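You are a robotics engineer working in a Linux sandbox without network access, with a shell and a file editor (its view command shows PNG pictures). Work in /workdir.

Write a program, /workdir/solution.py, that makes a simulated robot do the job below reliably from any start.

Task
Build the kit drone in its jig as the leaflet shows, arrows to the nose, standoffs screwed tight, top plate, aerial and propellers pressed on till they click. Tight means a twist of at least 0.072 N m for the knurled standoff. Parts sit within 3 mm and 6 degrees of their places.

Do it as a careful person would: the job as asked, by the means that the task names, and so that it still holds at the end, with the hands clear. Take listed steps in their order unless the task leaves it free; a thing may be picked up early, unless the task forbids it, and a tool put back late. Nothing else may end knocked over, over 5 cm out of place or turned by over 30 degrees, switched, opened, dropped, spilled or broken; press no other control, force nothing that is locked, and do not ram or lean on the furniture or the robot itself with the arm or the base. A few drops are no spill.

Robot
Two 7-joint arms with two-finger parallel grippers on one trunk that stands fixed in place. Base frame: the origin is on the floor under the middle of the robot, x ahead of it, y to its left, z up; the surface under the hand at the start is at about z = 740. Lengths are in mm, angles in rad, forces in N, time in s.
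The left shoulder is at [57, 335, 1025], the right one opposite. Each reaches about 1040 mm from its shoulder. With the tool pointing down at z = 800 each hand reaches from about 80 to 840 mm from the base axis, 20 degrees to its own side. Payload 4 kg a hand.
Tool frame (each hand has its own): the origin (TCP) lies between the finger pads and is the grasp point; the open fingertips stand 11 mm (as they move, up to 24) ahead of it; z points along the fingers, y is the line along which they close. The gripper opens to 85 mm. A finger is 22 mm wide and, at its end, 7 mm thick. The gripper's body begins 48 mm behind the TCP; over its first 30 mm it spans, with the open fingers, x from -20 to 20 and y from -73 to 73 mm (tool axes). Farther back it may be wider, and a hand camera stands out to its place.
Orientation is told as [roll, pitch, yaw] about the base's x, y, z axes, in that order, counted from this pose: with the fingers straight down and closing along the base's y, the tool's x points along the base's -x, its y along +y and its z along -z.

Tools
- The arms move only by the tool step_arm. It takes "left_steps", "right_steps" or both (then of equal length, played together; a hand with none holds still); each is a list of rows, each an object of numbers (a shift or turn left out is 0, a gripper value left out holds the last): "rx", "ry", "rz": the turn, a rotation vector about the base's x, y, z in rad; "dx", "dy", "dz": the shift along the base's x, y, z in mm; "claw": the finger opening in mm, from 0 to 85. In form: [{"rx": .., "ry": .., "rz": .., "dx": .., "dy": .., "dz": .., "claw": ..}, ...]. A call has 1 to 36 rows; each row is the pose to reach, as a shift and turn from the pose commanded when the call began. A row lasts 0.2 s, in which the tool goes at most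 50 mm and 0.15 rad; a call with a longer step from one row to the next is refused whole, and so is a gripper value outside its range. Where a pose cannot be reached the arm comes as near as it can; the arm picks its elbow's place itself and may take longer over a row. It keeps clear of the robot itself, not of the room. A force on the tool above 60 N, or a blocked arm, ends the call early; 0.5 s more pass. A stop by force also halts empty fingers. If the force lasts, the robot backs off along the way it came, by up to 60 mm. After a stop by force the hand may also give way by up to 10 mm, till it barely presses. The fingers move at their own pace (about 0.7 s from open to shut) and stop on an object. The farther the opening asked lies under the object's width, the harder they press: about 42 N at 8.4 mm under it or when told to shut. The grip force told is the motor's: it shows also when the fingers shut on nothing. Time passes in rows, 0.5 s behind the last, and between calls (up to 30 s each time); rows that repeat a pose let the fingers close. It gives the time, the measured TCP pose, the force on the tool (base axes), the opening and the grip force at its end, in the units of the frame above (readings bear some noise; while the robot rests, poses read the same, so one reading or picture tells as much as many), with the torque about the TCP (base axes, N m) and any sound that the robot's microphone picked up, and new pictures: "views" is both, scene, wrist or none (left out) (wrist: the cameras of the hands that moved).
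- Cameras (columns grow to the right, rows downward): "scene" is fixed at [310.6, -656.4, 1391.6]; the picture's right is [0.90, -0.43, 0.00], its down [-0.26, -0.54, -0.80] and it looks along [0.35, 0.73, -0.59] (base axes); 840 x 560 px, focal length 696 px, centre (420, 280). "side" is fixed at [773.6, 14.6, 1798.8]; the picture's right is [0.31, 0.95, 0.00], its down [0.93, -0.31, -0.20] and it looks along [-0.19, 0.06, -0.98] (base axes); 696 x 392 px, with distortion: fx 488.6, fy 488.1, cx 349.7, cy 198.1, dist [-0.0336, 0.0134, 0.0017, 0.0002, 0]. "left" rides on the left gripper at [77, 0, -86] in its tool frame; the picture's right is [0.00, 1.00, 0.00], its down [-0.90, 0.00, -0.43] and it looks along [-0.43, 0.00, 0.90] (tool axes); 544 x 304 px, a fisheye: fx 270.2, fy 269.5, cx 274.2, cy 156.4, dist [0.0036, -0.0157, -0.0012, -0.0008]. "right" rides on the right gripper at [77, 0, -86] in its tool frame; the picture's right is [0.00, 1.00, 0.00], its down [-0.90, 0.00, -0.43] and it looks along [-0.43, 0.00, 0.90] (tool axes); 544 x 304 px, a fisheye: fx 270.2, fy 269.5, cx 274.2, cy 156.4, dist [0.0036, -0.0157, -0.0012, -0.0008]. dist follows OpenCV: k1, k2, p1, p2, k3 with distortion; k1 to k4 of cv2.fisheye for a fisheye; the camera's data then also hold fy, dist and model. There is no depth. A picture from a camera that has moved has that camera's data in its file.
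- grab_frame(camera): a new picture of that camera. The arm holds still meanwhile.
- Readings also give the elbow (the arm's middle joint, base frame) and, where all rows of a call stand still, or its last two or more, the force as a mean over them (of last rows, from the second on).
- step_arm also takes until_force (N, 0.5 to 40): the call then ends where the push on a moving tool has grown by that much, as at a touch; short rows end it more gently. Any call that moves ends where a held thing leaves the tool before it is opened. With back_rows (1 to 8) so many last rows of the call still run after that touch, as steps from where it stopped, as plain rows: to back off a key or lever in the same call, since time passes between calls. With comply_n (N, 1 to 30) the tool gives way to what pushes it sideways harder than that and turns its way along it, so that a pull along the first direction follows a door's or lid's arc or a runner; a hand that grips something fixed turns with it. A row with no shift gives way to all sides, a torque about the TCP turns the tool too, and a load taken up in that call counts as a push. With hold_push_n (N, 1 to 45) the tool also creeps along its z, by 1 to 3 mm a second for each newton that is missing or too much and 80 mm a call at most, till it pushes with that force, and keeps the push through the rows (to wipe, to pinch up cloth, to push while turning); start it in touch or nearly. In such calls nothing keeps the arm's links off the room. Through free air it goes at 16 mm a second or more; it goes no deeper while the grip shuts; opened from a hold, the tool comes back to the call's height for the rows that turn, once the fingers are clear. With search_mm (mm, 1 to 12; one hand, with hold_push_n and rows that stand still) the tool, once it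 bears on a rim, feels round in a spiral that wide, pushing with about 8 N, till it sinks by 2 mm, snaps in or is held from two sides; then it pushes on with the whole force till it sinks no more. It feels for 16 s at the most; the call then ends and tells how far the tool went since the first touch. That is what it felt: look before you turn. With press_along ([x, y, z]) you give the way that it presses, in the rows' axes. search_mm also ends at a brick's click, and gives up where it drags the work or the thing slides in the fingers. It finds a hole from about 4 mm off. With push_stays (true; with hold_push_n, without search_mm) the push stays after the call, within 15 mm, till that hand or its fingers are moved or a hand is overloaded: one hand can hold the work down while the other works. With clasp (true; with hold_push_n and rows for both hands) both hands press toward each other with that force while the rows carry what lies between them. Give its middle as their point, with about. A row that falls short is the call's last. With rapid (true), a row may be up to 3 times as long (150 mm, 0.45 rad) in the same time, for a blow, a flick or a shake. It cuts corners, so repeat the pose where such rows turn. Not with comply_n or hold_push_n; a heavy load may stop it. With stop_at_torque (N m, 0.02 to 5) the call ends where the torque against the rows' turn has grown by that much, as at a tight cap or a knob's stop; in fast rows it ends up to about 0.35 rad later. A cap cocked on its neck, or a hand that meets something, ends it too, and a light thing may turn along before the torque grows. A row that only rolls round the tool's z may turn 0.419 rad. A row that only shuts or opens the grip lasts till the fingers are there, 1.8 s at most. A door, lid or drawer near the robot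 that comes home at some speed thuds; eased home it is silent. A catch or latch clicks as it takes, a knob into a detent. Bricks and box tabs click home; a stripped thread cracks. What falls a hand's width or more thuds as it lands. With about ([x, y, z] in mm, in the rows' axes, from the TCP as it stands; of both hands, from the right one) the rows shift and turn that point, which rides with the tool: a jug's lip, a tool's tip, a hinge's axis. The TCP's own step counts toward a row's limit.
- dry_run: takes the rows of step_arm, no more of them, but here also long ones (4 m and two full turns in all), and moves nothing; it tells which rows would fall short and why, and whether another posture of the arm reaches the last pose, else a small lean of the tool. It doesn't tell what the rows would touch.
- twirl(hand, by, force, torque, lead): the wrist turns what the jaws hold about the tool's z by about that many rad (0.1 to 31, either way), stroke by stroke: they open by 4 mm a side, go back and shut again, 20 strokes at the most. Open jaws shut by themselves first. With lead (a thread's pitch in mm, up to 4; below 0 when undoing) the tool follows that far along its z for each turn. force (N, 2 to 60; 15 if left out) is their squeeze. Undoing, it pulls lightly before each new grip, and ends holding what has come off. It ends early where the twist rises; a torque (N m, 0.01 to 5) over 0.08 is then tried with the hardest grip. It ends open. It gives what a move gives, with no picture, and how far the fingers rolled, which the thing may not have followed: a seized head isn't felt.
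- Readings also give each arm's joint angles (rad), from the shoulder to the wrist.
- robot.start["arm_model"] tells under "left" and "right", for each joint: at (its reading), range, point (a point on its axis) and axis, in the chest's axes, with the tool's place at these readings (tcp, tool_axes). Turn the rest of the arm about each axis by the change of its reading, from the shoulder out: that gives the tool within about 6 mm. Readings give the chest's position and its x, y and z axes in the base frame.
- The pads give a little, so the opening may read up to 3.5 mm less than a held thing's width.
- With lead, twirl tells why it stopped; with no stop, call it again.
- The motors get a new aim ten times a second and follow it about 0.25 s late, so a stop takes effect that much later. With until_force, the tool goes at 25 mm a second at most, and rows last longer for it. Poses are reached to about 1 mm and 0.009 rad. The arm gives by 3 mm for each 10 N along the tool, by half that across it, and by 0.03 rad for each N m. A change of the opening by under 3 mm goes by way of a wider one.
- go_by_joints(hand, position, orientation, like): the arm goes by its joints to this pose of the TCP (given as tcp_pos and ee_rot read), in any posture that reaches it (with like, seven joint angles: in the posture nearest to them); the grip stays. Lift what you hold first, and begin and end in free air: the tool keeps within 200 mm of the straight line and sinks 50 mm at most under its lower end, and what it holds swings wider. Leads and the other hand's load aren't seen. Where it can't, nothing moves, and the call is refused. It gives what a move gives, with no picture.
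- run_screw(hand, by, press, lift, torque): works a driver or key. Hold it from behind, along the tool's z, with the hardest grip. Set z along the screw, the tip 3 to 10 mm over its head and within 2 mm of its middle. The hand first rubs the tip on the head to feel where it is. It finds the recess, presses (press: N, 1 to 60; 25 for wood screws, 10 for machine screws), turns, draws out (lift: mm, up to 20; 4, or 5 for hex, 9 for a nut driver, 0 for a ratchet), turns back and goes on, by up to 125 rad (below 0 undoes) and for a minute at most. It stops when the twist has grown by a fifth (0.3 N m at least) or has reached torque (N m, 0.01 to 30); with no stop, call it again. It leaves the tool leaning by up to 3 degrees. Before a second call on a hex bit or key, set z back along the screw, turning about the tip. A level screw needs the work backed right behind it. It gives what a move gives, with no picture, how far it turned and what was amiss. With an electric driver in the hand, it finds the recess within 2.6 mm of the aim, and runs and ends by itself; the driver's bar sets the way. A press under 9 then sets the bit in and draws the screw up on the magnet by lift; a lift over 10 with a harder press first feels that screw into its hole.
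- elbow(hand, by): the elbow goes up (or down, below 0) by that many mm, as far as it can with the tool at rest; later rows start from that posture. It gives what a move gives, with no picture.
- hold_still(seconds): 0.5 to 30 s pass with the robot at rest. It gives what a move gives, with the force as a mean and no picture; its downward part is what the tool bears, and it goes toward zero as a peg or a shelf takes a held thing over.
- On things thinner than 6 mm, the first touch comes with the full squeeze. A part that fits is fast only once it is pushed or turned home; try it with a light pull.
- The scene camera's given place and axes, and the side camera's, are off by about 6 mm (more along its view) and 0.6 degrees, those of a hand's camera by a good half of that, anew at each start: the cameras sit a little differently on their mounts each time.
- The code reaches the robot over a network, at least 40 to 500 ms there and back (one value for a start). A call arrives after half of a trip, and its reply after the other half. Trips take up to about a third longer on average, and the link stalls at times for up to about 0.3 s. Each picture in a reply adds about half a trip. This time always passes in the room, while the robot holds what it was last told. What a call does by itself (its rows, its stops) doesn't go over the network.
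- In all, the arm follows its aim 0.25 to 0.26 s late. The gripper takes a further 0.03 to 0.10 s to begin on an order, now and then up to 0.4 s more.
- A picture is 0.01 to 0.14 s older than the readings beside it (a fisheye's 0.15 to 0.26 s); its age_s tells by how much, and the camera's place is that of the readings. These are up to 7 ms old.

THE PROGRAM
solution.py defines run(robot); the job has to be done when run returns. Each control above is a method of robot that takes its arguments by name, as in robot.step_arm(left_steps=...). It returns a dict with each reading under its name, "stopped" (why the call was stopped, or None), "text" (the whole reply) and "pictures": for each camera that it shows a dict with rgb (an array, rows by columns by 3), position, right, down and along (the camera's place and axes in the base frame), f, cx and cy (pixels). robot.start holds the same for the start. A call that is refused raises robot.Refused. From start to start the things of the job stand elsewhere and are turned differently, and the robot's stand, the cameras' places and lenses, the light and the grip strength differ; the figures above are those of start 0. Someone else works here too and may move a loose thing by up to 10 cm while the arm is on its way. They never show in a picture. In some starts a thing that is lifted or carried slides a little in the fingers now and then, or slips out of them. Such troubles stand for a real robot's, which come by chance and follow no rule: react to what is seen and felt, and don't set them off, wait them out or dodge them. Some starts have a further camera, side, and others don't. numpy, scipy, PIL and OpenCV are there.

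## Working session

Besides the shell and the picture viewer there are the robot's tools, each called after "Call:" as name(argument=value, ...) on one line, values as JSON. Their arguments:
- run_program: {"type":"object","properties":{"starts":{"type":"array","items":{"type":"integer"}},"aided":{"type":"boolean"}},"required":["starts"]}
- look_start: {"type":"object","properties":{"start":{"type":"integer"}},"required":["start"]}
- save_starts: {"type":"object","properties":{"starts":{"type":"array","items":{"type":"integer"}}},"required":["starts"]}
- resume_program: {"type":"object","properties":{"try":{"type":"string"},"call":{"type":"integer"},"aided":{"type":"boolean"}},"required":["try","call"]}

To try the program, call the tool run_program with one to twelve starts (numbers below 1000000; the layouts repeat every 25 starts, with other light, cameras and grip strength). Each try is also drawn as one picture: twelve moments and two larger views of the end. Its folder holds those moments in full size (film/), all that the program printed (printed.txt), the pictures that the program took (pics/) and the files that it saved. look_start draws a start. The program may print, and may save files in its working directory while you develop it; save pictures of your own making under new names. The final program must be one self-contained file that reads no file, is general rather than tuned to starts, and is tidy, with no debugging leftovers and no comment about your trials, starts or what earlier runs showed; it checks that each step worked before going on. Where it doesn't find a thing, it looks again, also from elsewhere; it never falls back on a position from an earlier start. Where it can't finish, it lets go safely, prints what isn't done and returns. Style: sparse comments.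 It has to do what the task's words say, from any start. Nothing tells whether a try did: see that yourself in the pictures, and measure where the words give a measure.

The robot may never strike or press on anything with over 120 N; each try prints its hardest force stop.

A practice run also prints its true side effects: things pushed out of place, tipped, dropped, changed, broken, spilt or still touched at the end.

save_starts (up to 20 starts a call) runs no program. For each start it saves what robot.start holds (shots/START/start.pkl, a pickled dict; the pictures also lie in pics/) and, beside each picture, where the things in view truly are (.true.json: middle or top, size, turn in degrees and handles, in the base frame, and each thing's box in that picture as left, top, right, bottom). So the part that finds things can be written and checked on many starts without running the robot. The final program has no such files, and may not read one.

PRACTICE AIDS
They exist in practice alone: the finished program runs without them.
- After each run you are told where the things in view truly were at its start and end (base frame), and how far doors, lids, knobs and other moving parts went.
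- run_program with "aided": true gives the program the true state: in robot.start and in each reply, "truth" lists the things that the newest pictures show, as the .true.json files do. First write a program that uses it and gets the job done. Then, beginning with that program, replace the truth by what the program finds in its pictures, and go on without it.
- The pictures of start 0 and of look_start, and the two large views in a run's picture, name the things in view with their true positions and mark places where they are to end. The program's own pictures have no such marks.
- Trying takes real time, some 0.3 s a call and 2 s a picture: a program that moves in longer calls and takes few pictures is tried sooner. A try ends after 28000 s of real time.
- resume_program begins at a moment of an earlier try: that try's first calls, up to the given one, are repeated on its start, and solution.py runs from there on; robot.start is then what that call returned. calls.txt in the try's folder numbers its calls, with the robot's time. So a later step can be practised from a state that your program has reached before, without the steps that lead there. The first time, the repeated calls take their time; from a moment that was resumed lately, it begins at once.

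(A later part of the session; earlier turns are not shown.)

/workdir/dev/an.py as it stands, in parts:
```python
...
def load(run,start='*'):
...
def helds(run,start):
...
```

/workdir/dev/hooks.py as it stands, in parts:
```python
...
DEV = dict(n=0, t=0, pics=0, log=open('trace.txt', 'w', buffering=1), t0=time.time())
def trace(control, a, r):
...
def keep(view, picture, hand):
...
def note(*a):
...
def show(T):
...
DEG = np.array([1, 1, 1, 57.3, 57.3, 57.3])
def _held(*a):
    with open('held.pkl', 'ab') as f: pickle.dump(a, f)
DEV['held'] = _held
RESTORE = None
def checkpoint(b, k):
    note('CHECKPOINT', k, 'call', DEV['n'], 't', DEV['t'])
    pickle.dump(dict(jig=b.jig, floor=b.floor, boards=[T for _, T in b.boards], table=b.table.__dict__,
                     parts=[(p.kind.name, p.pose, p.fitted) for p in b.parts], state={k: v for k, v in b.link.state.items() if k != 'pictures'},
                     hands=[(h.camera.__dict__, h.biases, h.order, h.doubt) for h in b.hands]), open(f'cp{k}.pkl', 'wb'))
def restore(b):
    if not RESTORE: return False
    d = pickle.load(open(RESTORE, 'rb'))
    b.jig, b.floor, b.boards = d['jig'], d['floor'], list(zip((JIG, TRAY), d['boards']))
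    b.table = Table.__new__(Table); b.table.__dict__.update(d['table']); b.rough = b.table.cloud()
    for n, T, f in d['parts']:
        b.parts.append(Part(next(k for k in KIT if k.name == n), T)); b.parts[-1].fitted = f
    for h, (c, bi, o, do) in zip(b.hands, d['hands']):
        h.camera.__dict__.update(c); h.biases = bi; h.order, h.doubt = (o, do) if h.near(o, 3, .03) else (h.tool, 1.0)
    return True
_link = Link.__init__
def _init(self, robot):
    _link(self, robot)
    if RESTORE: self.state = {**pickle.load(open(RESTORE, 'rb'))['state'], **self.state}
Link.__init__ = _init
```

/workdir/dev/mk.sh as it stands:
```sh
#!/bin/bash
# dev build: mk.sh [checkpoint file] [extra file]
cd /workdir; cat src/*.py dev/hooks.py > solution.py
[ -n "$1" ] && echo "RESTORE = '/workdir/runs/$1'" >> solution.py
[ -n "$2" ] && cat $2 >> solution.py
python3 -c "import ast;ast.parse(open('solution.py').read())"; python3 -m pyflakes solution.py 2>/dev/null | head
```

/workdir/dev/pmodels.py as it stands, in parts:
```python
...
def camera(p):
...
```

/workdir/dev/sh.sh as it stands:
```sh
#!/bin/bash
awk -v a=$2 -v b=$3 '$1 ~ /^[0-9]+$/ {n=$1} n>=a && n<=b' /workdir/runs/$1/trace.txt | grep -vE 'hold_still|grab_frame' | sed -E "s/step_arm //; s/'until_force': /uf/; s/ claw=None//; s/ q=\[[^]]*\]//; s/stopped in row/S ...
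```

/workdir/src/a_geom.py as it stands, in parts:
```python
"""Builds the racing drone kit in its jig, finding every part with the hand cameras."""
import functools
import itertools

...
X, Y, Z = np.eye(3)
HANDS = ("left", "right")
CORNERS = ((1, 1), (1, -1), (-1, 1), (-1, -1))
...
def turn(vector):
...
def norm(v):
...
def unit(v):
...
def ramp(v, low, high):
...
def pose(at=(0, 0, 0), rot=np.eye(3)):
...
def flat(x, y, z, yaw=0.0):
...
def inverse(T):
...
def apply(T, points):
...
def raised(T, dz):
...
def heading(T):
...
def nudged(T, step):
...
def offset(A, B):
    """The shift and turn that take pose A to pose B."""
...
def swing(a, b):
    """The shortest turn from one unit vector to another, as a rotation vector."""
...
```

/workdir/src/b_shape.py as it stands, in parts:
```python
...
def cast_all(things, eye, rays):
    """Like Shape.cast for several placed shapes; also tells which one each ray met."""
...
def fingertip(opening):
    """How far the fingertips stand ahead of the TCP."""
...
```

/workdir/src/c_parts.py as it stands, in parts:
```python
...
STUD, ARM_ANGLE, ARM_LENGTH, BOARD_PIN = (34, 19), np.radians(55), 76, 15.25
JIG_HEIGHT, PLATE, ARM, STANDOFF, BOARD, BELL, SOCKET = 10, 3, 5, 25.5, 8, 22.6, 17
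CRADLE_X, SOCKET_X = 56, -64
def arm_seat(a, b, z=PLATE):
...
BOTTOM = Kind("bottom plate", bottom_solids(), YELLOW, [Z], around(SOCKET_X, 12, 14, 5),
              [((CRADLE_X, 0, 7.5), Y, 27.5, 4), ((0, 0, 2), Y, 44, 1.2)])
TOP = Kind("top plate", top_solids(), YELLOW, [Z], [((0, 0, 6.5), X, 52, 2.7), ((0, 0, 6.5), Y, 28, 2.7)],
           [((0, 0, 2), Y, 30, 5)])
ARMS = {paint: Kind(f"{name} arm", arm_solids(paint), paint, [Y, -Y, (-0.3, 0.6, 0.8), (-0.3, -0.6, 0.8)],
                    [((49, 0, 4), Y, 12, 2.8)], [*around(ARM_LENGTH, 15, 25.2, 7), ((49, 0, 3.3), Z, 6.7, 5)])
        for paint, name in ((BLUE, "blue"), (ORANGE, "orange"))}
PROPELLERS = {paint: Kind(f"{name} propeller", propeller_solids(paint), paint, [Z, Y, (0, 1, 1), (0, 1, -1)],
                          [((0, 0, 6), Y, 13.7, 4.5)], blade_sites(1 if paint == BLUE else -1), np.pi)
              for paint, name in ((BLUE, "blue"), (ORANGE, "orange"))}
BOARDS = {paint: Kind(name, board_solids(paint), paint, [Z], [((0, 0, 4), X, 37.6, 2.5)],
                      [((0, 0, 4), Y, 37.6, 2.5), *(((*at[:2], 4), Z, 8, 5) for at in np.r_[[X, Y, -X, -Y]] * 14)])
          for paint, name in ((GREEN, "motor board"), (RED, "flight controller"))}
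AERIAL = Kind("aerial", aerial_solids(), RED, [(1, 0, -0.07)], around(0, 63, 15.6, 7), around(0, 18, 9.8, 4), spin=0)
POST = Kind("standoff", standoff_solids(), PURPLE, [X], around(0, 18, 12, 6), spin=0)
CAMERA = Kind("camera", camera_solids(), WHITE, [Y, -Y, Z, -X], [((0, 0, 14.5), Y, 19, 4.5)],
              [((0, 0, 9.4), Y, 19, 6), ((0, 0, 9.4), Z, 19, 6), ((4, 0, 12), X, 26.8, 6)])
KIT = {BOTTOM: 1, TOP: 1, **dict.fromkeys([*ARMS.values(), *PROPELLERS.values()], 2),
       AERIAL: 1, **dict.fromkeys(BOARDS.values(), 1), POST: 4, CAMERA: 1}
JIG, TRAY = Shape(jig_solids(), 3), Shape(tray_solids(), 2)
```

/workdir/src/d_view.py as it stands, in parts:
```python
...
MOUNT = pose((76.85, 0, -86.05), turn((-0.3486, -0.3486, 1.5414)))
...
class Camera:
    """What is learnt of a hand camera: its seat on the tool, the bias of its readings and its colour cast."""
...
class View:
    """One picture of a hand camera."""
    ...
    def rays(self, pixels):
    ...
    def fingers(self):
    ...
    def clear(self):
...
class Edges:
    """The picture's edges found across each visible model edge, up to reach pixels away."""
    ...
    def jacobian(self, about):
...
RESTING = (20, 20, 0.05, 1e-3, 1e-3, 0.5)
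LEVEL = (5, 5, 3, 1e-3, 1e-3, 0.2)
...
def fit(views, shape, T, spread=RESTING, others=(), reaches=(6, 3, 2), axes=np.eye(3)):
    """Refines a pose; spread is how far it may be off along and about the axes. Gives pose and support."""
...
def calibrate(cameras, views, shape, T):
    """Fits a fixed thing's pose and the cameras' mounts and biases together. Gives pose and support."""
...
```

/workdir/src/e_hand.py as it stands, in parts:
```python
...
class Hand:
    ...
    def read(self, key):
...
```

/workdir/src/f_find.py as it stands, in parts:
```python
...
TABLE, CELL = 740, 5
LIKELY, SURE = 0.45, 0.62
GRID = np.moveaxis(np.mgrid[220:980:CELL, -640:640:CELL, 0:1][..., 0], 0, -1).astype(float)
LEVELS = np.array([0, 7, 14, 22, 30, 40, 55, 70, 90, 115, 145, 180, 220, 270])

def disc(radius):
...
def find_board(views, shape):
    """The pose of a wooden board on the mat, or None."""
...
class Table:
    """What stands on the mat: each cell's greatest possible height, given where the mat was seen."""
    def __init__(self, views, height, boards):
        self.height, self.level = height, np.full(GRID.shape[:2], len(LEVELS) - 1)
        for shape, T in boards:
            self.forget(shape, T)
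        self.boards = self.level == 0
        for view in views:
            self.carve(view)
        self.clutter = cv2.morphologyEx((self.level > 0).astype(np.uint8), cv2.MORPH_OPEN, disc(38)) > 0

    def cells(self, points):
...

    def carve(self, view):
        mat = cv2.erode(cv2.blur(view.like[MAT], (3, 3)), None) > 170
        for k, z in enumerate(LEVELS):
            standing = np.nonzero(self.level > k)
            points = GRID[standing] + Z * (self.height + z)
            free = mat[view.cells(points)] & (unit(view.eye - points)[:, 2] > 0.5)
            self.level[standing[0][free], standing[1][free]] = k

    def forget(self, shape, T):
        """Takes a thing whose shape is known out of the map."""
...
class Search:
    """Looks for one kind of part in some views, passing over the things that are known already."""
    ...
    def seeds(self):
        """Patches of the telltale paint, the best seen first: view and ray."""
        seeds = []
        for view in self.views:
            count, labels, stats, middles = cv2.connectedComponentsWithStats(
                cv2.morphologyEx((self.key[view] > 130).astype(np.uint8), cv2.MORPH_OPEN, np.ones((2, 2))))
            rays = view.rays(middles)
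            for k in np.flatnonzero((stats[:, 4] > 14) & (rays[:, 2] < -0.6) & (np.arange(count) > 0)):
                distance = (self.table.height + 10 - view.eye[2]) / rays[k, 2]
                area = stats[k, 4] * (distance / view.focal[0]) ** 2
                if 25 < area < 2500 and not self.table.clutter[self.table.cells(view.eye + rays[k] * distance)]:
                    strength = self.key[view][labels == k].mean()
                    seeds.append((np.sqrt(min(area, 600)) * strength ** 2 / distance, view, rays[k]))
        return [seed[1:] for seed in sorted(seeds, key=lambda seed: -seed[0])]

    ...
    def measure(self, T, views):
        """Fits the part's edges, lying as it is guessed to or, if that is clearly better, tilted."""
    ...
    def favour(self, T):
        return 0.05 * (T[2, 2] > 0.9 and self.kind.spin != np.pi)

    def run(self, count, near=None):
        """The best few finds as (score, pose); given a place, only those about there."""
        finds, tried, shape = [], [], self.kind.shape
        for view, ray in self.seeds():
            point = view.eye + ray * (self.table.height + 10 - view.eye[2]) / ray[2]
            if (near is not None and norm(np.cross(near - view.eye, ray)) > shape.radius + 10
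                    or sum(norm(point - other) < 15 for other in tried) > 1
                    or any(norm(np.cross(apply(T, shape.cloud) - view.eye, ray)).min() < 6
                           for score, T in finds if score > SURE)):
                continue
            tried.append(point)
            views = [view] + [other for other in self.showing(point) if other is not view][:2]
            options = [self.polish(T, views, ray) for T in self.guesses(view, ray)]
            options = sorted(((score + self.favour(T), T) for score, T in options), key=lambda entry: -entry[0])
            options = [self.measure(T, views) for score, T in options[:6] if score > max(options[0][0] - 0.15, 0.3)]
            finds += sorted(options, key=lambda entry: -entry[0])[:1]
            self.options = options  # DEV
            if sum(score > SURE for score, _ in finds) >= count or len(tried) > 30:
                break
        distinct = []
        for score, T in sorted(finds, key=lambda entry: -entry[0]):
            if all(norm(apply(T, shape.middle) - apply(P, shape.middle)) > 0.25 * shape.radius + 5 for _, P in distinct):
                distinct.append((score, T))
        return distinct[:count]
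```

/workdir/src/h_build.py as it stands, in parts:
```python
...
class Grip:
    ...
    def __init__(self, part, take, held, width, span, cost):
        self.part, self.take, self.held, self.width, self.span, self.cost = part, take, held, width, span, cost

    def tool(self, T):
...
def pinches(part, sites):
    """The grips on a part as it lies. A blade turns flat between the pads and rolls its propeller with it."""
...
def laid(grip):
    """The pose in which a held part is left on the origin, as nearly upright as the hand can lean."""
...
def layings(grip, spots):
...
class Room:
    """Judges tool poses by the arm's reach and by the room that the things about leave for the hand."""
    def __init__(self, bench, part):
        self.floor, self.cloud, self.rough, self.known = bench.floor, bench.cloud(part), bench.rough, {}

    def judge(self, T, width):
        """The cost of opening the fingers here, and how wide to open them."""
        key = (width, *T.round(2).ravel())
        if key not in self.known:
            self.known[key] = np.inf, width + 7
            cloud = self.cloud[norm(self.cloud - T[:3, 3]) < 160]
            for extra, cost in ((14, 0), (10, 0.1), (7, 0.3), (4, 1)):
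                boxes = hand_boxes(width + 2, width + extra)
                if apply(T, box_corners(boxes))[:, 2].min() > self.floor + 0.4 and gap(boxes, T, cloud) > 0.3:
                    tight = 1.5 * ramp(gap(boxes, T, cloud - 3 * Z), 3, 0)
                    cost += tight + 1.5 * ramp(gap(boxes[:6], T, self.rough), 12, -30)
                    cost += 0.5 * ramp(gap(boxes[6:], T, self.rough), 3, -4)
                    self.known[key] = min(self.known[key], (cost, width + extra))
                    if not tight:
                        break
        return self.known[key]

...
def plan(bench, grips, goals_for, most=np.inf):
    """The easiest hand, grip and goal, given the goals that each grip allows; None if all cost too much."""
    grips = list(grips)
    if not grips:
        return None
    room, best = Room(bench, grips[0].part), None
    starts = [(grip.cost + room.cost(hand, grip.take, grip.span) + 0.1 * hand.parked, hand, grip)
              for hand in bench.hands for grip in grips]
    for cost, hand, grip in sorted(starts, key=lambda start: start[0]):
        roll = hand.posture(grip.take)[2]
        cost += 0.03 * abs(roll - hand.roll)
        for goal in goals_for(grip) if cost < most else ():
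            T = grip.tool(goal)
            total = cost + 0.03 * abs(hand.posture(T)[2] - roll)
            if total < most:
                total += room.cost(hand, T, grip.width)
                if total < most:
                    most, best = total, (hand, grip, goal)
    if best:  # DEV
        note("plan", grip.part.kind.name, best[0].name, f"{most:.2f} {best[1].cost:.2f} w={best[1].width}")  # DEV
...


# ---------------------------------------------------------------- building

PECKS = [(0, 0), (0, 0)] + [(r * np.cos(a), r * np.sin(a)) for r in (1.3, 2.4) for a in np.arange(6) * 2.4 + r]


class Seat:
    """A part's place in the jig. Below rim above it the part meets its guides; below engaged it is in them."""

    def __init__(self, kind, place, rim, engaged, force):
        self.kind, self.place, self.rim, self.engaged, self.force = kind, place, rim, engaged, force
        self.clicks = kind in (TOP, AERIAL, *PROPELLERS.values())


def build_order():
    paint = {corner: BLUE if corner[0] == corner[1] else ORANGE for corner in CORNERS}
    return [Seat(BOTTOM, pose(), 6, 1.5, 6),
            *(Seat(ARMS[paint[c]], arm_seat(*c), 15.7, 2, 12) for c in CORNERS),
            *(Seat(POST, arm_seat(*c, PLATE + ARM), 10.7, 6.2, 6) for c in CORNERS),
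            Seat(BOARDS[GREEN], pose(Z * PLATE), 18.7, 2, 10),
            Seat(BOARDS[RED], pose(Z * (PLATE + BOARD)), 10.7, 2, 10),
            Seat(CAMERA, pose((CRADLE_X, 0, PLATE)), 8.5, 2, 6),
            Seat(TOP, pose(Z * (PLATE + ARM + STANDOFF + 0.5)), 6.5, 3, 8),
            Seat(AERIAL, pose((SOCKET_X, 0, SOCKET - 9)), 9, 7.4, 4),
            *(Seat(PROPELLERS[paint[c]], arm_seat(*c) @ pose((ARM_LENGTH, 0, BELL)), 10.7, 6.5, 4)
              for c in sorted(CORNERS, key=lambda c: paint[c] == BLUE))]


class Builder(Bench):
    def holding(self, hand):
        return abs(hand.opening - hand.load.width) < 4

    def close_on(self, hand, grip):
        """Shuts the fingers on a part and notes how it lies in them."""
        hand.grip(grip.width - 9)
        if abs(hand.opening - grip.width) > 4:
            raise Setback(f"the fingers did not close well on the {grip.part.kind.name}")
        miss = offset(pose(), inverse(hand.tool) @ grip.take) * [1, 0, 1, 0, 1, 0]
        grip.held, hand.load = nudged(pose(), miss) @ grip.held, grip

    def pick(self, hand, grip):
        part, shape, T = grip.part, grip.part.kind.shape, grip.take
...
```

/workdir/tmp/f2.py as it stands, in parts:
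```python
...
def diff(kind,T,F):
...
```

```bash
cd /workdir; cat > tmp/h2.py <<'E'
exec(open('/workdir/dev/an.py').read())
KN={k.name:k for k in KIT}
for s in map(int,sys.argv[1:]):
    V=load(21,s);ns=sorted(V);seats=build_order()
    cps={int(l.split()[2]):int(l.split()[4]) for l in open(f'runs/021_start{s}/trace.txt') if 'CHECKPOINT' in l}
    for k in (5,6,7,8,9,12,13,14,15,16,17):
        d=pickle.load(open(f'runs/021_start{s}/cp{k}.pkl','rb'));W=[V[n] for n in ns if n<=cps[k]][-2:]
        F=[(JIG,d['jig'])]+[(x.kind.shape,d['jig']@x.place) for x in seats[:k]]
        out=[]
        for g in F[1:6]:
            T,sup=fit(W,g[0],g[1],(2,2,.05,1e-3,1e-3,.03),[x for x in F if x is not g],(5,3,2))
            out.append(f"{offset(g[1],T)[5]*57.3:5.1f}" if sup>.4 else '   - ')
        print(s,f'{k:2d}',*out)
E
python3 tmp/h2.py 112 108 > tmp/o1 & python3 tmp/h2.py 102 111 > tmp/o2; wait; paste tmp/o1 tmp/o2; dev/sh.sh 021_start108 316 350 140 | awk '/stop_at|twirl/' | sed -E 's/.* p=/p=/'
```

```text
112  5   0.0  -0.4   0.9   1.0  -0.1	102  5   0.0  -0.3   0.1  -0.1  -0.1
112  6   0.4  -0.4   0.9   1.0   0.2	102  6   0.3   0.2   0.7  -0.1  -1.5
112  7   0.6  -0.6   1.4   1.3   0.1	102  7   0.5   0.2  -0.8   0.3  -0.2
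112  8   0.3  -0.5   1.9   1.5   0.8	102  8   0.3  -0.0  -1.3   1.0   0.4
112  9   0.5  -0.4   1.7   1.4   1.8	102  9   0.4   0.1  -1.0   0.9   0.1
112 12  -0.1  -0.6   1.7   1.1   1.0	102 12   0.3  -0.2  -0.9   0.9  -0.5
112 13  -0.1  -0.9   1.2   0.9   1.3	102 13   0.2  -0.3  -1.0   0.9  -0.3
112 14   0.0  -0.9   1.6   1.0   1.5	102 14   0.1  -0.2  -1.0   0.6  -0.2
112 15  -0.1  -0.7   1.5   0.8   1.1	102 15  -0.1  -0.6  -1.2   0.6  -0.1
112 16   0.0  -1.1   1.2   1.2   1.3	102 16  -0.2  -1.0  -1.2   0.5  -0.6
112 17  -0.1  -0.7   1.4   1.2   1.0	102 17   0.0  -0.2  -1.4   1.2  -0.4
108  5  -0.1   0.1  -0.1   0.2  -0.0	111  5  -0.2   0.2  -0.1   0.3   0.2
108  6   0.2   0.8   0.5   0.2  -0.2	111  6   0.3   1.0   0.6   1.5  -1.0
108  7   0.5   0.9   1.8   0.5   0.3	111  7   0.4   1.2  -0.7   1.5  -0.8
108  8   0.1   0.4   1.7   0.7   0.7	111  8   0.3   1.2  -0.2   1.4  -0.2
108  9   0.4   0.6   1.9   0.7   1.9	111  9   0.5   1.1  -0.2   1.4   0.5
108 12  -0.2   0.3   1.4   0.3   1.5	111 12   0.3   1.1  -0.1   1.5  -0.1
108 13   0.1   0.3   1.7   0.4   1.4	111 13   0.2   1.0  -0.3   1.4   0.3
108 14   0.1   0.4   1.4   0.3   1.7	111 14   0.1   0.8  -0.1   1.1  -0.0
108 15  -0.0   0.5   1.1   0.6   1.3	111 15  -0.1   0.9  -0.2   1.1  -0.1
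108 16   0.2   0.3   1.7   0.6   1.5	111 16  -0.2   0.7  -0.5   1.3  -0.1
108 17   0.1   0.5   0.3   0.3   1.1	111 17  -0.1   0.7  -0.3   1.7  -0.4
p=[577.2,-98.2,797.2] r=[-0.002,0.002,-0.183] F=[-0.6,-0.8,-0.6] M=[0.01,0.0,
p=[576.8,-98.8,797.2] r=[-0.002,-0.003,-0.178] F=[0.9,-0.2,-1.1] M=[-0.02,0.02,
p=[577.1,-98.3,798.2] r=[-0.003,0.0,-0.185] F=[0.8,-0.4,0.5] M=[-0.08,0.02,0.0
```

```bash
cd /workdir; cat > tmp/h3.py <<'E'
exec(open('/workdir/dev/an.py').read())
SP=(2, 1, 0.03, 0.003, 0.1, 0.1)
for s in map(int,sys.argv[1:]):
    V=load(21,s);H=helds(21,s)
    L=[l for l in open(f'runs/021_start{s}/trace.txt') if l[0]=='#']
    for l,l2 in zip(L,L[1:]):
        if 'inhand' in l and 'inhand' in l2:
            a,b=int(l.split()[-1]),int(l2.split()[-1]);k,h=H[a];v,w=V[a],V[b]
            sp=np.array(SP)*[1,1,1,1,1,1 if k.spin else .01]
            T,s1=fit([v],k.shape,v.tool@h,sp,axes=v.tool[:3,:3]);f=inverse(v.tool)@T
            U,s2=fit([w],k.shape,w.tool@f,sp,axes=w.tool[:3,:3],reaches=(4,2))
            e=Edges(w,k.shape,w.tool@f,(),2);d=abs(e.jacobian((w.tool@f)[:3,3])@offset(w.tool@f,U))
            print(s,b,k.name.split()[-1],f'{s1:.2f} {s2:.2f} {s2/s1:.2f} {np.sqrt((d**2).mean()):.2f} {np.percentile(d,90):.2f}')
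E
python3 tmp/h3.py 112 108 102 106 > tmp/o1 & python3 tmp/h3.py 114 111 113 118 > tmp/o2; wait; cat tmp/o1 tmp/o2 > tmp/o3; wc -l tmp/o3; echo low first; sort -k4,4n tmp/o3 | head -6; echo ratio; sort -k6,6n tmp/o3 | head -12; echo shift; sort -k8,8nr tmp/o3 | head -18
```

```text
156 tmp/o3
low first
118 435 standoff 0.38 0.44 1.16 1.92 3.09
112 436 standoff 0.39 0.37 0.94 0.25 0.37
112 114 plate 0.40 0.61 1.52 0.13 0.22
106 309 standoff 0.43 0.33 0.78 0.46 0.62
114 580 standoff 0.43 0.47 1.10 0.16 0.20
111 256 standoff 0.44 0.44 0.99 0.31 0.40
ratio
106 565 board 0.69 0.16 0.24 2.50 3.64
106 776 propeller 0.71 0.22 0.31 2.33 4.21
114 692 standoff 0.63 0.28 0.44 0.20 0.33
111 309 standoff 0.65 0.31 0.48 0.47 0.71
112 489 standoff 0.57 0.31 0.54 0.80 1.06
118 382 standoff 0.57 0.33 0.57 0.13 0.18
111 415 standoff 0.67 0.39 0.58 0.83 1.67
112 380 standoff 0.54 0.32 0.59 0.29 0.38
102 309 standoff 0.50 0.31 0.62 0.22 0.30
108 389 standoff 0.59 0.37 0.62 0.19 0.26
113 258 standoff 0.53 0.33 0.62 0.25 0.33
108 442 standoff 0.62 0.40 0.64 0.30 0.39
shift
114 1130 propeller 0.73 0.58 0.80 2.75 4.37
106 776 propeller 0.71 0.22 0.31 2.33 4.21
106 565 board 0.69 0.16 0.24 2.50 3.64
118 435 standoff 0.38 0.44 1.16 1.92 3.09
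118 498 standoff 0.54 0.41 0.76 1.76 2.91
114 1164 propeller 0.73 0.68 0.92 1.72 2.55
114 1097 propeller 0.75 0.70 0.93 1.75 2.35
114 1230 propeller 0.74 0.71 0.96 1.76 2.26
114 1268 propeller 0.63 0.58 0.93 1.28 2.24
114 1197 propeller 0.77 0.74 0.97 1.75 2.12
114 1304 propeller 0.62 0.71 1.15 1.04 1.75
111 415 standoff 0.67 0.39 0.58 0.83 1.67
114 908 camera 0.64 0.57 0.90 0.69 1.64
108 145 arm 0.69 0.68 0.98 0.84 1.29
111 724 propeller 0.69 0.69 0.99 0.58 1.15
113 230 arm 0.65 0.65 0.99 0.74 1.13
102 537 camera 0.60 0.63 1.05 0.68 1.12
118 276 standoff 0.56 0.43 0.78 0.50 1.10
```

```bash
cd /workdir; mkdir -p tmp/src21; cp src/*.py tmp/src21/; cat > src/e_hand.py <<'E'


# ---------------------------------------------------------------- the arms

DOWN = np.diag([-1.0, 1, -1])
UPPER_ARM, FOREARM, WRIST = 420.8, 314.4, 309.5
PARK, PARK_JOINTS = (420, 560, 1000), [-0.57, 0.35, 0, 1.6, 0, 1.2, 0]
Posture = collections.namedtuple("Posture", "reach stoop bend flex roll")


class Setback(Exception):
    """A step did not work out; the caller may try it again."""


def aim(at, yaw, lean=(0, 0, 0)):
    return pose(at, turn(lean) @ turn(Z * yaw) @ DOWN)


def lean_and_yaw(T):
    lean = unit(np.cross(-Z, T[:3, 2])) * np.arccos(np.clip(-T[2, 2], -1, 1))
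    return lean, heading(turn(-lean) @ T[:3, :3] @ DOWN)


def nearest_turn(angle, to):
    return to + (angle - to + np.pi) % (2 * np.pi) - np.pi


class Link:
    """The robot with its newest readings and a count of the clicks heard."""

    def __init__(self, robot):
        self.robot, self.state, self.clicks = robot, dict(robot.start), 0

    def call(self, control, **arguments):
        try:
            reply = getattr(self.robot, control)(**arguments)
        except self.robot.Refused as refusal:
            raise Setback(f"{control} was refused ({refusal})")
        self.state.update(reply)
        self.clicks += any(sound in str(reply.get("heard")) for sound in ("snap", "click"))
        trace(control, arguments, reply)  # DEV
        return reply


class Hand:
    def __init__(self, link, name):
        self.link, self.name = link, name
        self.side = 1 if name == "left" else -1
        self.shoulder = np.array(link.state["chest position"]) + (60, 330 * self.side, 0)
        self.camera, self.biases = Camera(), []
        self.order, self.doubt, self.load = self.tool, 0.3, None
        self.park = self.rolled(aim(np.multiply(PARK, (1, self.side, 1)), 0), np.pi)

    def read(self, key):
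        return np.array(self.link.state[f"{self.name}_{key}"], float)

    @property
    def opening(self):
        return float(np.clip(self.read("opening"), 0, 85))

    @property
    def force(self):
        return self.read("contact_force")

    @property
    def reading(self):
        return pose(self.read("tcp_pos"), Rotation.from_euler("xyz", self.read("ee_rot")).as_matrix() @ DOWN)

    @property
    def tool(self):
        return nudged(self.reading, np.mean(self.biases or [0], 0) + self.camera.bias)

    @property
    def parked(self):
        return self.near(self.park, 30, np.inf)

    @property
    def roll(self):
        return nearest_turn(self.posture(self.order).roll, np.pi - self.side * self.read("joint angles")[6])

    @property
    def folded(self):
        joints = self.read("joint angles")
        return min(joints[[1, 5]]) < -0.15 or max(abs(joints[[2, 4]])) > 2.4

    def near(self, goal, shift, angle):
        miss = offset(self.tool, goal)
        return norm(miss[:3]) < shift and norm(miss[3:]) < angle

    def look(self):
        self.link.call("hold_still", seconds=0.5)
        picture = self.link.call("grab_frame", camera=self.name)["pictures"][self.name]
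        view = View(picture, self.camera, self.opening)
        self.biases.append(offset(self.reading, view.reading))
        keep(view, picture, self)  # DEV
        return view

    def posture(self, T):
        """With the elbow up: shoulder-to-wrist distance, the upper arm's angle from upright, the wrist's bend,
        the part of that in the arm's plane, and the wrist's roll from its stop."""
        span = T[:3, 3] - WRIST * T[:3, 2] - self.shoulder
        out, across = unit(span), unit(np.cross(Z, span))
        d = min(norm(span), UPPER_ARM + FOREARM)
        along = min((UPPER_ARM ** 2 - FOREARM ** 2 + d ** 2) / (2 * d), UPPER_ARM)
        elbow = out * along + np.cross(out, across) * np.sqrt(UPPER_ARM ** 2 - along ** 2)
        forearm = unit(span - elbow)
        hinge, straight = np.cross(forearm, T[:3, 2]), forearm @ T[:3, 2]
        return Posture(norm(span), np.arctan2(np.cross(Z, elbow) @ across, elbow[2]),
                       np.arctan2(norm(hinge), straight), np.arctan2(hinge @ across, straight),
                       np.arctan2(-hinge @ T[:3, 0], hinge @ T[:3, 1]) % (2 * np.pi))

    def strain(self, T):
        """How awkward a tool pose is: 0 for easy, infinite for out of reach."""
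        arm = self.posture(T)
        if not (265 < arm.reach < 727 and arm.stoop > 0.05 and arm.flex > 0.05 and arm.bend < 1.97):
            return np.inf
        return float(ramp(arm.reach, 670, 727) ** 2 + ramp(arm.reach, 340, 265) + ramp(arm.bend, 1.8, 1.97)
                     + ramp(min(arm.stoop, arm.flex), 0.3, 0.05) + ramp(abs(arm.roll - np.pi), np.pi - 0.4, np.pi))

    def eased(self, T, about):
        """The tool pose, leaned about a point toward the shoulder or away from it as far as the arm needs."""
        def excess(P):
            arm = self.posture(P)
            return max(0, (arm.reach - 705) / 300, 0.2 - arm.stoop, 0.3 - arm.flex)

        axis = unit(np.cross(Z, self.shoulder - about))
        return min((pose(about, turn(axis * 0.05 * k)) @ pose(-about) @ T for k in sorted(range(-18, 19), key=abs)),
                   key=excess)

    def rolled(self, T, roll):
        return T @ pose(rot=turn(Z * (self.posture(T).roll - roll)))

    def play(self, poses, claw=None, row=0, **options):
        """Runs through tool poses, one a row, with a new opening from one row on. Tells whether it got there."""
        start = self.order
        rows = [dict(zip(("dx", "dy", "dz", "rx", "ry", "rz"), offset(start, T).tolist())) for T in poses]
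        if claw is not None:
            rows[row]["claw"] = float(np.clip(claw, 0, 85))
        stopped = self.link.call("step_arm", **{f"{self.name}_steps": rows}, **options)["stopped"]
        way = offset(start, poses[-1])
        arrived = not stopped and "out of reach" not in self.link.state["text"]
        if arrived:
            self.order = poses[-1]
            if way.any() and norm(self.force) < 2.5:
                self.track(0.3 if norm(way[:3]) < 60 else 1.5)
        elif "row's line" in str(stopped) and norm(way[3:]) < 0.05 and norm(way[:3]) < 60:
            share = offset(start, self.tool)[:3] @ way[:3] / (way[:3] @ way[:3] + 1e-9)
            self.order = nudged(start, way * np.r_[[share] * 3, [np.clip(share, 0, 1)] * 3])
        else:
            self.rebase()
        return arrived

    def track(self, scatter):
        """Rows count from the commanded pose; the tool scatters round it, so it is followed with a filter."""
        miss = offset(self.order, self.tool)
        self.doubt += 0.01 + 10 * (norm(miss[:3]) > 5 * np.sqrt(scatter) or norm(miss[3:]) > 0.04)
        gain = self.doubt / (self.doubt + scatter)
        self.order, self.doubt = nudged(self.order, gain * miss), self.doubt * (1 - gain)

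    def rebase(self):
        self.order, self.doubt = self.tool, 0.5

    def path(self, *goals, stride=40):
        """Tool poses on the way through some goals, turning the way that keeps the wrist off its stop."""
        start, roll, poses = self.order, self.roll, []
        for goal in goals:
            (lean0, yaw0), (lean1, yaw1) = lean_and_yaw(start), lean_and_yaw(goal)
            shift, twist = goal[:3, 3] - start[:3, 3], nearest_turn(yaw1 - yaw0, 0)

            def between(count):
                return [aim(start[:3, 3] + shift * s, yaw0 + twist * s, lean0 + (lean1 - lean0) * s)
                        for s in np.arange(1, count + 1) / count]

            roll = np.unwrap([roll] + [self.posture(T).roll for T in between(8)])[-1]
            if abs(roll - np.pi) > np.pi and (abs(twist) > 0.2 or norm(shift[:2]) > 60):
                back = 2 * np.pi * np.sign(roll - np.pi)
                twist, roll = twist - back, roll - back
            poses += between(int(np.ceil(max(norm(shift) / stride, (norm(lean1 - lean0) + abs(twist)) / 0.14) - 1e-6)))
            start = goal
        return poses or [start]

    def move(self, *goals, claw=None, stride=40, **options):
        """Goes through some goals, narrowing the fingers at once or widening them at the end."""
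        poses = self.path(*goals, stride=stride)
        when = len(poses) - 1 if claw and claw > self.opening else 0
        return all(self.play(poses[first:first + 36], claw if when // 36 == first // 36 else None, when % 36, **options)
                   for first in range(0, len(poses), 36))

    def grip(self, opening):
        self.play([self.order] * 2, opening)

    def unfold(self):
        """Brings an arm whose shoulder or wrist has flipped over back into its usual posture, and parks it."""
        angles = Rotation.from_matrix(self.park[:3, :3] @ DOWN).as_euler("xyz").tolist()
        self.move(raised(self.order, max(0, 950 - self.order[2, 3])))
        for x, y in ((460, 330), (400, 470), (300, 470), (460, 400), (330, 520)):
            self.move(pose((x, y * self.side, 1040), self.order[:3, :3]))
            with contextlib.suppress(Setback):
                self.link.call("go_by_joints", hand=self.name, position=self.park[:3, 3].tolist(),
                               orientation=angles, like=PARK_JOINTS)
                self.rebase()
            if not self.folded:
                break


def hand_boxes(narrow, wide):
    """Boxes round the hand, as low and high corners, while its opening goes from wide to narrow."""
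    tip, inner, outer = fingertip(narrow), narrow / 2, wide / 2
    boxes = [(-20, 20, -73, 73, -78, -45), (-38, 38, -42, 42, -140, -75), (40, 103, -16, 16, -135, -77),
             (-57, -38, -20, 20, -138, -92), (-48, 48, -48, 48, -330, -135), (40, 92, -47, 47, -180, -138)]
    for s, (half, thick, back) in itertools.product((1, -1), ((11.2, 7.5, 0), (8, 10.5, 7), (8, 15, 17), (20, 33, 39))):
        boxes.append((-half, half, s * inner, s * (outer + thick), -48, tip - back))
    return np.sort(np.reshape(boxes, (-1, 3, 2)), 2).transpose(0, 2, 1)


def box_corners(boxes):
    return np.concatenate([boxes[:, pick, range(3)] for pick in itertools.product((0, 1), repeat=3)])


def gaps(boxes, T, points):
    """How far those points that are close are from boxes placed at T; below zero inside one."""
    local = apply(inverse(T), points)
    local = local[((local > boxes.min((0, 1)) - 20) & (local < boxes.max((0, 1)) + 20)).all(1)].T
    outside = [abs(local[k] - boxes[:, :, k].mean(1)[:, None]) - np.diff(boxes[:, :, k]) / 2 for k in range(3)]
    return np.max(outside, 0).min(0)


def gap(boxes, T, points):
    return gaps(boxes, T, points).min(initial=20)


def crowding(boxes, T, points, margin):
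    """Zero while all the points keep the margin; it grows with the number that don't."""
    return np.sqrt((ramp(gaps(boxes, T, points), margin, -3) ** 2).sum())
E
python3 - <<'E'
import re
p='/workdir/src/a_geom.py';s=open(p).read()
s=s.replace("import functools\n","import collections\nimport contextlib\nimport functools\n");open(p,'w').write(s)
p='/workdir/src/f_find.py';s=open(p).read()
s=s.replace("LEVELS = np.array([0, 7, 14, 22, 30, 40, 55, 70, 90, 115, 145, 180, 220, 270])","LEVELS = np.r_[0, 7, 14, 22, 30, 40, 55, 70:291:20]\nLEAFLET_SLOPE = 1.9")
s=s.replace("""        self.clutter = cv2.morphologyEx((self.level > 0).astype(np.uint8), cv2.MORPH_OPEN, disc(38)) > 0
""","""        large = cv2.morphologyEx((self.level > 0).astype(np.uint8), cv2.MORPH_OPEN, disc(38))
        self.clutter = (cv2.dilate(large, disc(15)) > 0) & (self.level > 0)
        # Large things lie flat or, like the leaflet, lean back from their near edge.
        most = np.searchsorted(LEVELS, np.cumsum(self.clutter, 0) * CELL * LEAFLET_SLOPE)
        self.level = np.where(self.clutter, np.minimum(self.level, most), self.level)
""")
s=s.replace("""                if 25 < area < 2500 and not self.table.clutter[self.table.cells(view.eye + rays[k] * distance)]:
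                    strength = self.key[view][labels == k].mean()
                    seeds.append((np.sqrt(min(area, 600)) * strength ** 2 / distance, view, rays[k]))
""","""                if 25 < area < 2500:
                    merit = np.sqrt(min(area, 600)) * self.key[view][labels == k].mean() ** 2 / distance
                    seeds.append((merit / (1 + 99 * self.table.cluttered(view.eye + rays[k] * distance)), view, rays[k]))
""")
s=s.replace("""    def carve(self, view):""","""    def cluttered(self, point):
        return self.clutter[self.cells(point)]

    def carve(self, view):""")
s=s.replace("""        return 0.05 * (T[2, 2] > 0.9 and self.kind.spin != np.pi)
""","""        return 0.05 * (T[2, 2] > 0.9 and self.kind.spin != np.pi) - 0.17 * self.table.cluttered(T[:3, 3])
""")
s=s.replace("            self.options = options  # DEV\n","")
open(p,'w').write(s)
E
cat > src/g_bench.py <<'E'


# ---------------------------------------------------------------- the workbench as it is known

SURVEY = ((360, 370), (560, 420), (760, 420), (770, 270), (760, 110), (560, 150), (360, 120))


class Part:
    def __init__(self, kind, T):
        self.kind, self.pose, self.fitted, self.tried = kind, T, False, []

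    @property
    def middle(self):
        return apply(self.pose, self.kind.shape.middle)

    @property
    def upright(self):
        return self.pose[2, 2] > 0.995


class Bench:
    """Keeps track of where things are, and moves the hands among them."""

    def __init__(self, robot):
        self.link = Link(robot)
        self.hands = [Hand(self.link, name) for name in HANDS]
        self.boards, self.parts, self.rough = [], [], np.zeros((0, 3))
        self.floor, self.jig, self.table, self.stale = TABLE, None, None, False
        self.shifts = itertools.cycle((0, -30, 25, -15, 40))

    def things(self, but=None):
        held = [hand.load.part for hand in self.hands if hand.load]
        return self.boards + [(p.kind.shape, p.pose) for p in self.parts if p is not but and p not in held]

    def beside(self, part):
        return [(shape, T) for shape, T in self.things(part)
                if norm(apply(T, shape.cloud) - part.middle).min() < part.kind.shape.radius + 25]

    def cloud(self, but=None):
        return np.concatenate([np.zeros((0, 3))] + [apply(T, shape.cloud) for shape, T in self.things(but)])

    def obstacles(self):
        points = np.r_[self.cloud(), self.rough]
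        return points[points[:, 2] > self.floor + 25]

    def nearest_hand(self, point):
        return min(self.hands, key=lambda hand: norm(hand.shoulder - point) + 60 * hand.parked)

    def park(self, hand):
        if not hand.parked:
            self.travel(hand, hand.rolled(hand.park, np.clip(hand.roll, 0.7, 5.6)))

    def call_up(self, hand):
        self.park(self.hands[hand is self.hands[0]])

    def travel(self, hand, goal, claw=None):
        """Goes up, across and down, as low as is safe, drawing back first if something tall is in the way."""
        if hand.folded:
            hand.unfold()
        boxes, points, routes = hand_boxes(0, hand.opening), self.obstacles(), []
        if hand.load:
            corners = apply(hand.load.held, hand.load.part.kind.shape.corners)
            boxes = np.r_[boxes, [[corners.min(0), corners.max(0)]]]
        for height, back in itertools.product((50, 75, 100, 130, 170), (0, 120, 240)):
            ends = [raised(T, max(0, self.floor + height - apply(T, box_corners(boxes))[:, 2].min()))
                    for T in (hand.order, goal)]
            line = max(T[0, 3] for T in ends) - back
            route = [ends[0], *(pose(X * min(0, max(line, 450) - T[0, 3])) @ T for T in ends), ends[1]]
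            way = hand.path(*route, stride=25)[len(hand.path(ends[0], stride=25)) - 1:]
            crowd = max(crowding(boxes, T, points, 15) for T in way)
            stretch = max(0, max(hand.posture(T).reach for T in way) - 728)
            routes.append((2 * crowd + stretch + height / 50 + back / 100, crowd, route))
            if not crowd and not stretch:
                break
        _, crowd, route = min(routes, key=lambda entry: entry[0])
        guard = {"until_force": 5} if crowd > 1 else {}
        if not hand.move(*route, goal, claw=claw, stride=30 if hand.load else 45, **guard) or norm(hand.force) > 8:
            if not hand.near(goal, 10, 0.1) or norm(hand.force) > 8:
                raise Setback(f"the {hand.name} hand did not get through ({self.link.state['stopped']})")

    def look_at(self, hand, point, earlier=(), distance=80, roll=None):
        """A picture of a point, from another side than the earlier views."""
        self.call_up(hand)
        points, boxes, options = self.obstacles(), hand_boxes(hand.opening, 85), []
        for farther, lean, turned in itertools.product((0, 50), (0, 0.3, 0.55), np.arange(0.5, 6, 0.4)):
            T = aim(point, 0, unit(np.cross(Z, hand.shoulder - point)) * lean) @ pose(Z * -(distance + farther))
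            T = hand.rolled(hand.eased(T, point), turned)
            sight = unit(apply(T, MOUNT[:3, 3]) - point)
            fresh = min([norm(sight - unit(view.eye - point)) for view in earlier], default=1)
            cost = (min(hand.strain(T), 9) + lean + farther / 40 + 0.25 * abs(turned - (roll or hand.roll))
                    + 3 * ramp(fresh, 0.55, 0) + 2 * ramp(sight[2], 0.85, 0.5))
            options.append((cost, T))
        best = np.inf, None
        for cost, T in sorted(options, key=lambda option: option[0]):
            if cost < best[0]:
                best = min(best, (cost + 3 * crowding(boxes, T, points, 18), T), key=lambda option: option[0])
        self.travel(hand, best[1], 85)
        return hand.look()

    def look_twice(self, hand, point, distance=80, roll=None):
        first = self.look_at(hand, point, (), distance, roll and roll + np.copysign(1.3, hand.roll - roll))
        return [first, self.look_at(hand, point, [first], distance, roll)]

    def overview(self):
        views, shift = [], next(self.shifts)
        for hand in self.hands:
            self.call_up(hand)
            for x, y in SURVEY:
                point = np.array([x, (y + shift) * hand.side, self.floor])
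                self.travel(hand, hand.eased(aim(point + Z * 165, 0), point), 85)
                views.append(hand.look())
        return views

    def set_up(self):
        """Finds the jig, calibrates both cameras on it, and finds the parts."""
        views = self.overview()
        jig = find_board(views, JIG)
        if jig is None:
            raise Setback("the jig was not found")
        self.boards, middle = [(JIG, jig)], jig[:3, 3]
        for hand in self.hands[::-1]:
            self.call_up(hand)
            for k, distance in enumerate((150, 70, 100, 70, 150, 70, 150)):
                T = aim(middle, 0, unit(np.cross(Z, hand.shoulder - middle)) * 0.5 * (1 - k % 2))
                self.travel(hand, hand.eased(hand.rolled(T, 0.7 + 0.81 * k) @ pose((-25, 0, -distance)), middle))
                views.append(hand.look())
        jig, support = calibrate([hand.camera for hand in self.hands], views, JIG, jig)
        note("jig", show(jig), support)  # DEV
        if support < 0.4:
            raise Setback("the cameras could not be calibrated on the jig")
        self.boards, self.floor = [(JIG, jig)], jig[2, 3] - JIG_HEIGHT
        for hand in self.hands:
            hand.rebase()
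        tray = find_board(views, TRAY)
        if tray is not None:
            views += self.look_twice(self.nearest_hand(tray[:3, 3]), tray[:3, 3], 130)
            tray[2, 3] = self.floor - TRAY.corners[:, 2].min()
            self.boards.append((TRAY, fit(views[-2:], TRAY, tray)[0]))
        self.take_stock(views)
        self.jig = jig

    def look_round(self):
        views = self.overview()
        for _, T in self.boards:
            views += self.look_twice(self.nearest_hand(T[:3, 3]), T[:3, 3], 130)
        self.take_stock(views)

    def take_stock(self, views):
        """Maps the table anew and finds all the parts that are still loose."""
        self.table, self.stale = Table(views, self.floor, self.boards), False
        self.parts = [part for part in self.parts if part.fitted]
        for kind, count in KIT.items():
            count -= sum(part.kind is kind for part in self.parts)
            for score, T in Search(kind, views, self.things(), self.table).run(count) if count else ():
                note("stock", kind.name, f"{score:.2f}", show(T))  # DEV
                if score > LIKELY:
                    self.parts.append(Part(kind, T))
        for shape, T in self.things():
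            self.table.forget(shape, T)
        self.rough = self.table.cloud()

    def rest(self, part, views):
        """Lets a measured part stand exactly on the surface that it is on."""
        shape, T = part.kind.shape, part.pose
        if not part.kind.spin and T[2, 2] < 0.995:
            T = T @ flat(0, 0, 0, np.arctan2(T[2, 1], T[2, 0]))
        if abs(T[2, 2]) > 0.995:
            T = nudged(T, np.r_[0, 0, 0, swing(T[:3, 2], Z * np.sign(T[2, 2]))])
            low, middle = apply(T, shape.corners)[:, 2].min(), apply(T, shape.middle)
            depth = cast_all(self.boards, middle + (3.5, 0, 60), -Z[None])[0][0]
            drop = max(self.floor, middle[2] + 60 - depth) - low
            spread = RESTING if abs(drop) < 1.8 else LEVEL
            T = fit(views, shape, raised(T, drop * (spread is RESTING)), spread, self.beside(part), (3, 2))[0]
        part.pose = T

    def spot(self, part, views, near):
        search = Search(part.kind, views, self.things(part), self.table)
        finds = search.run(1, part.middle if near else None) + ([search.measure(part.pose, views)] if near else [])
        score, T = max(finds, key=lambda find: find[0], default=(0, part.pose))
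        note("spot", part.kind.name, near, f"{score:.2f}", show(T), offset(part.pose, T)[:3])  # DEV
        if score > LIKELY:
            part.pose = T
        return score

    def locate(self, part, hand, roll=None):
        """Measures a part from close by; if it has gone, looks round for it."""
        views = self.look_twice(hand, part.middle, roll=roll)
        score = self.spot(part, views, True)
        if score < SURE:
            views.append(self.look_at(hand, part.middle, views))
            score = self.spot(part, views, True)
        if score < LIKELY:
            self.stale = self.spot(part, self.look_twice(hand, part.middle, 170), False) < LIKELY
            raise Setback(f"the {part.kind.name} was not where it had been")
        self.rest(part, views)
        for view in views:
            self.table.carve(view)
        self.table.forget(part.kind.shape, part.pose)
        self.rough = self.table.cloud()

    def free_spots(self, part, count=3):
        """Places on the bare mat, near the part and in easy reach, that have room for it and the fingers."""
        taken = (self.table.level > 0) | self.table.boards
        taken[self.table.cells(self.cloud(part))] = True
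        room = ndimage.distance_transform_edt(~taken) * CELL - part.kind.shape.radius
        far = np.max([norm(GRID[..., :2] - hand.shoulder[:2]) for hand in self.hands], 0)
        cost = (np.maximum(45 - room, 0) ** 2 / 100 + np.maximum(far - 690, 0) / 20
                + np.maximum(360 - GRID[..., 0], 0) / 50 + norm(GRID[..., :2] - part.middle[:2]) / 500)
        spots = []
        for _ in range(count):
            spots.append(GRID.reshape(-1, 3)[cost.argmin()] + Z * self.floor)
            cost[norm(GRID[..., :2] - spots[-1][:2]) < 80] = np.inf
        return spots
E
python3 - <<'E'
p='/workdir/src/h_build.py';s=open(p).read()
a=s.index("# ---------------------------------------------------------------- building")
head=s[:a]
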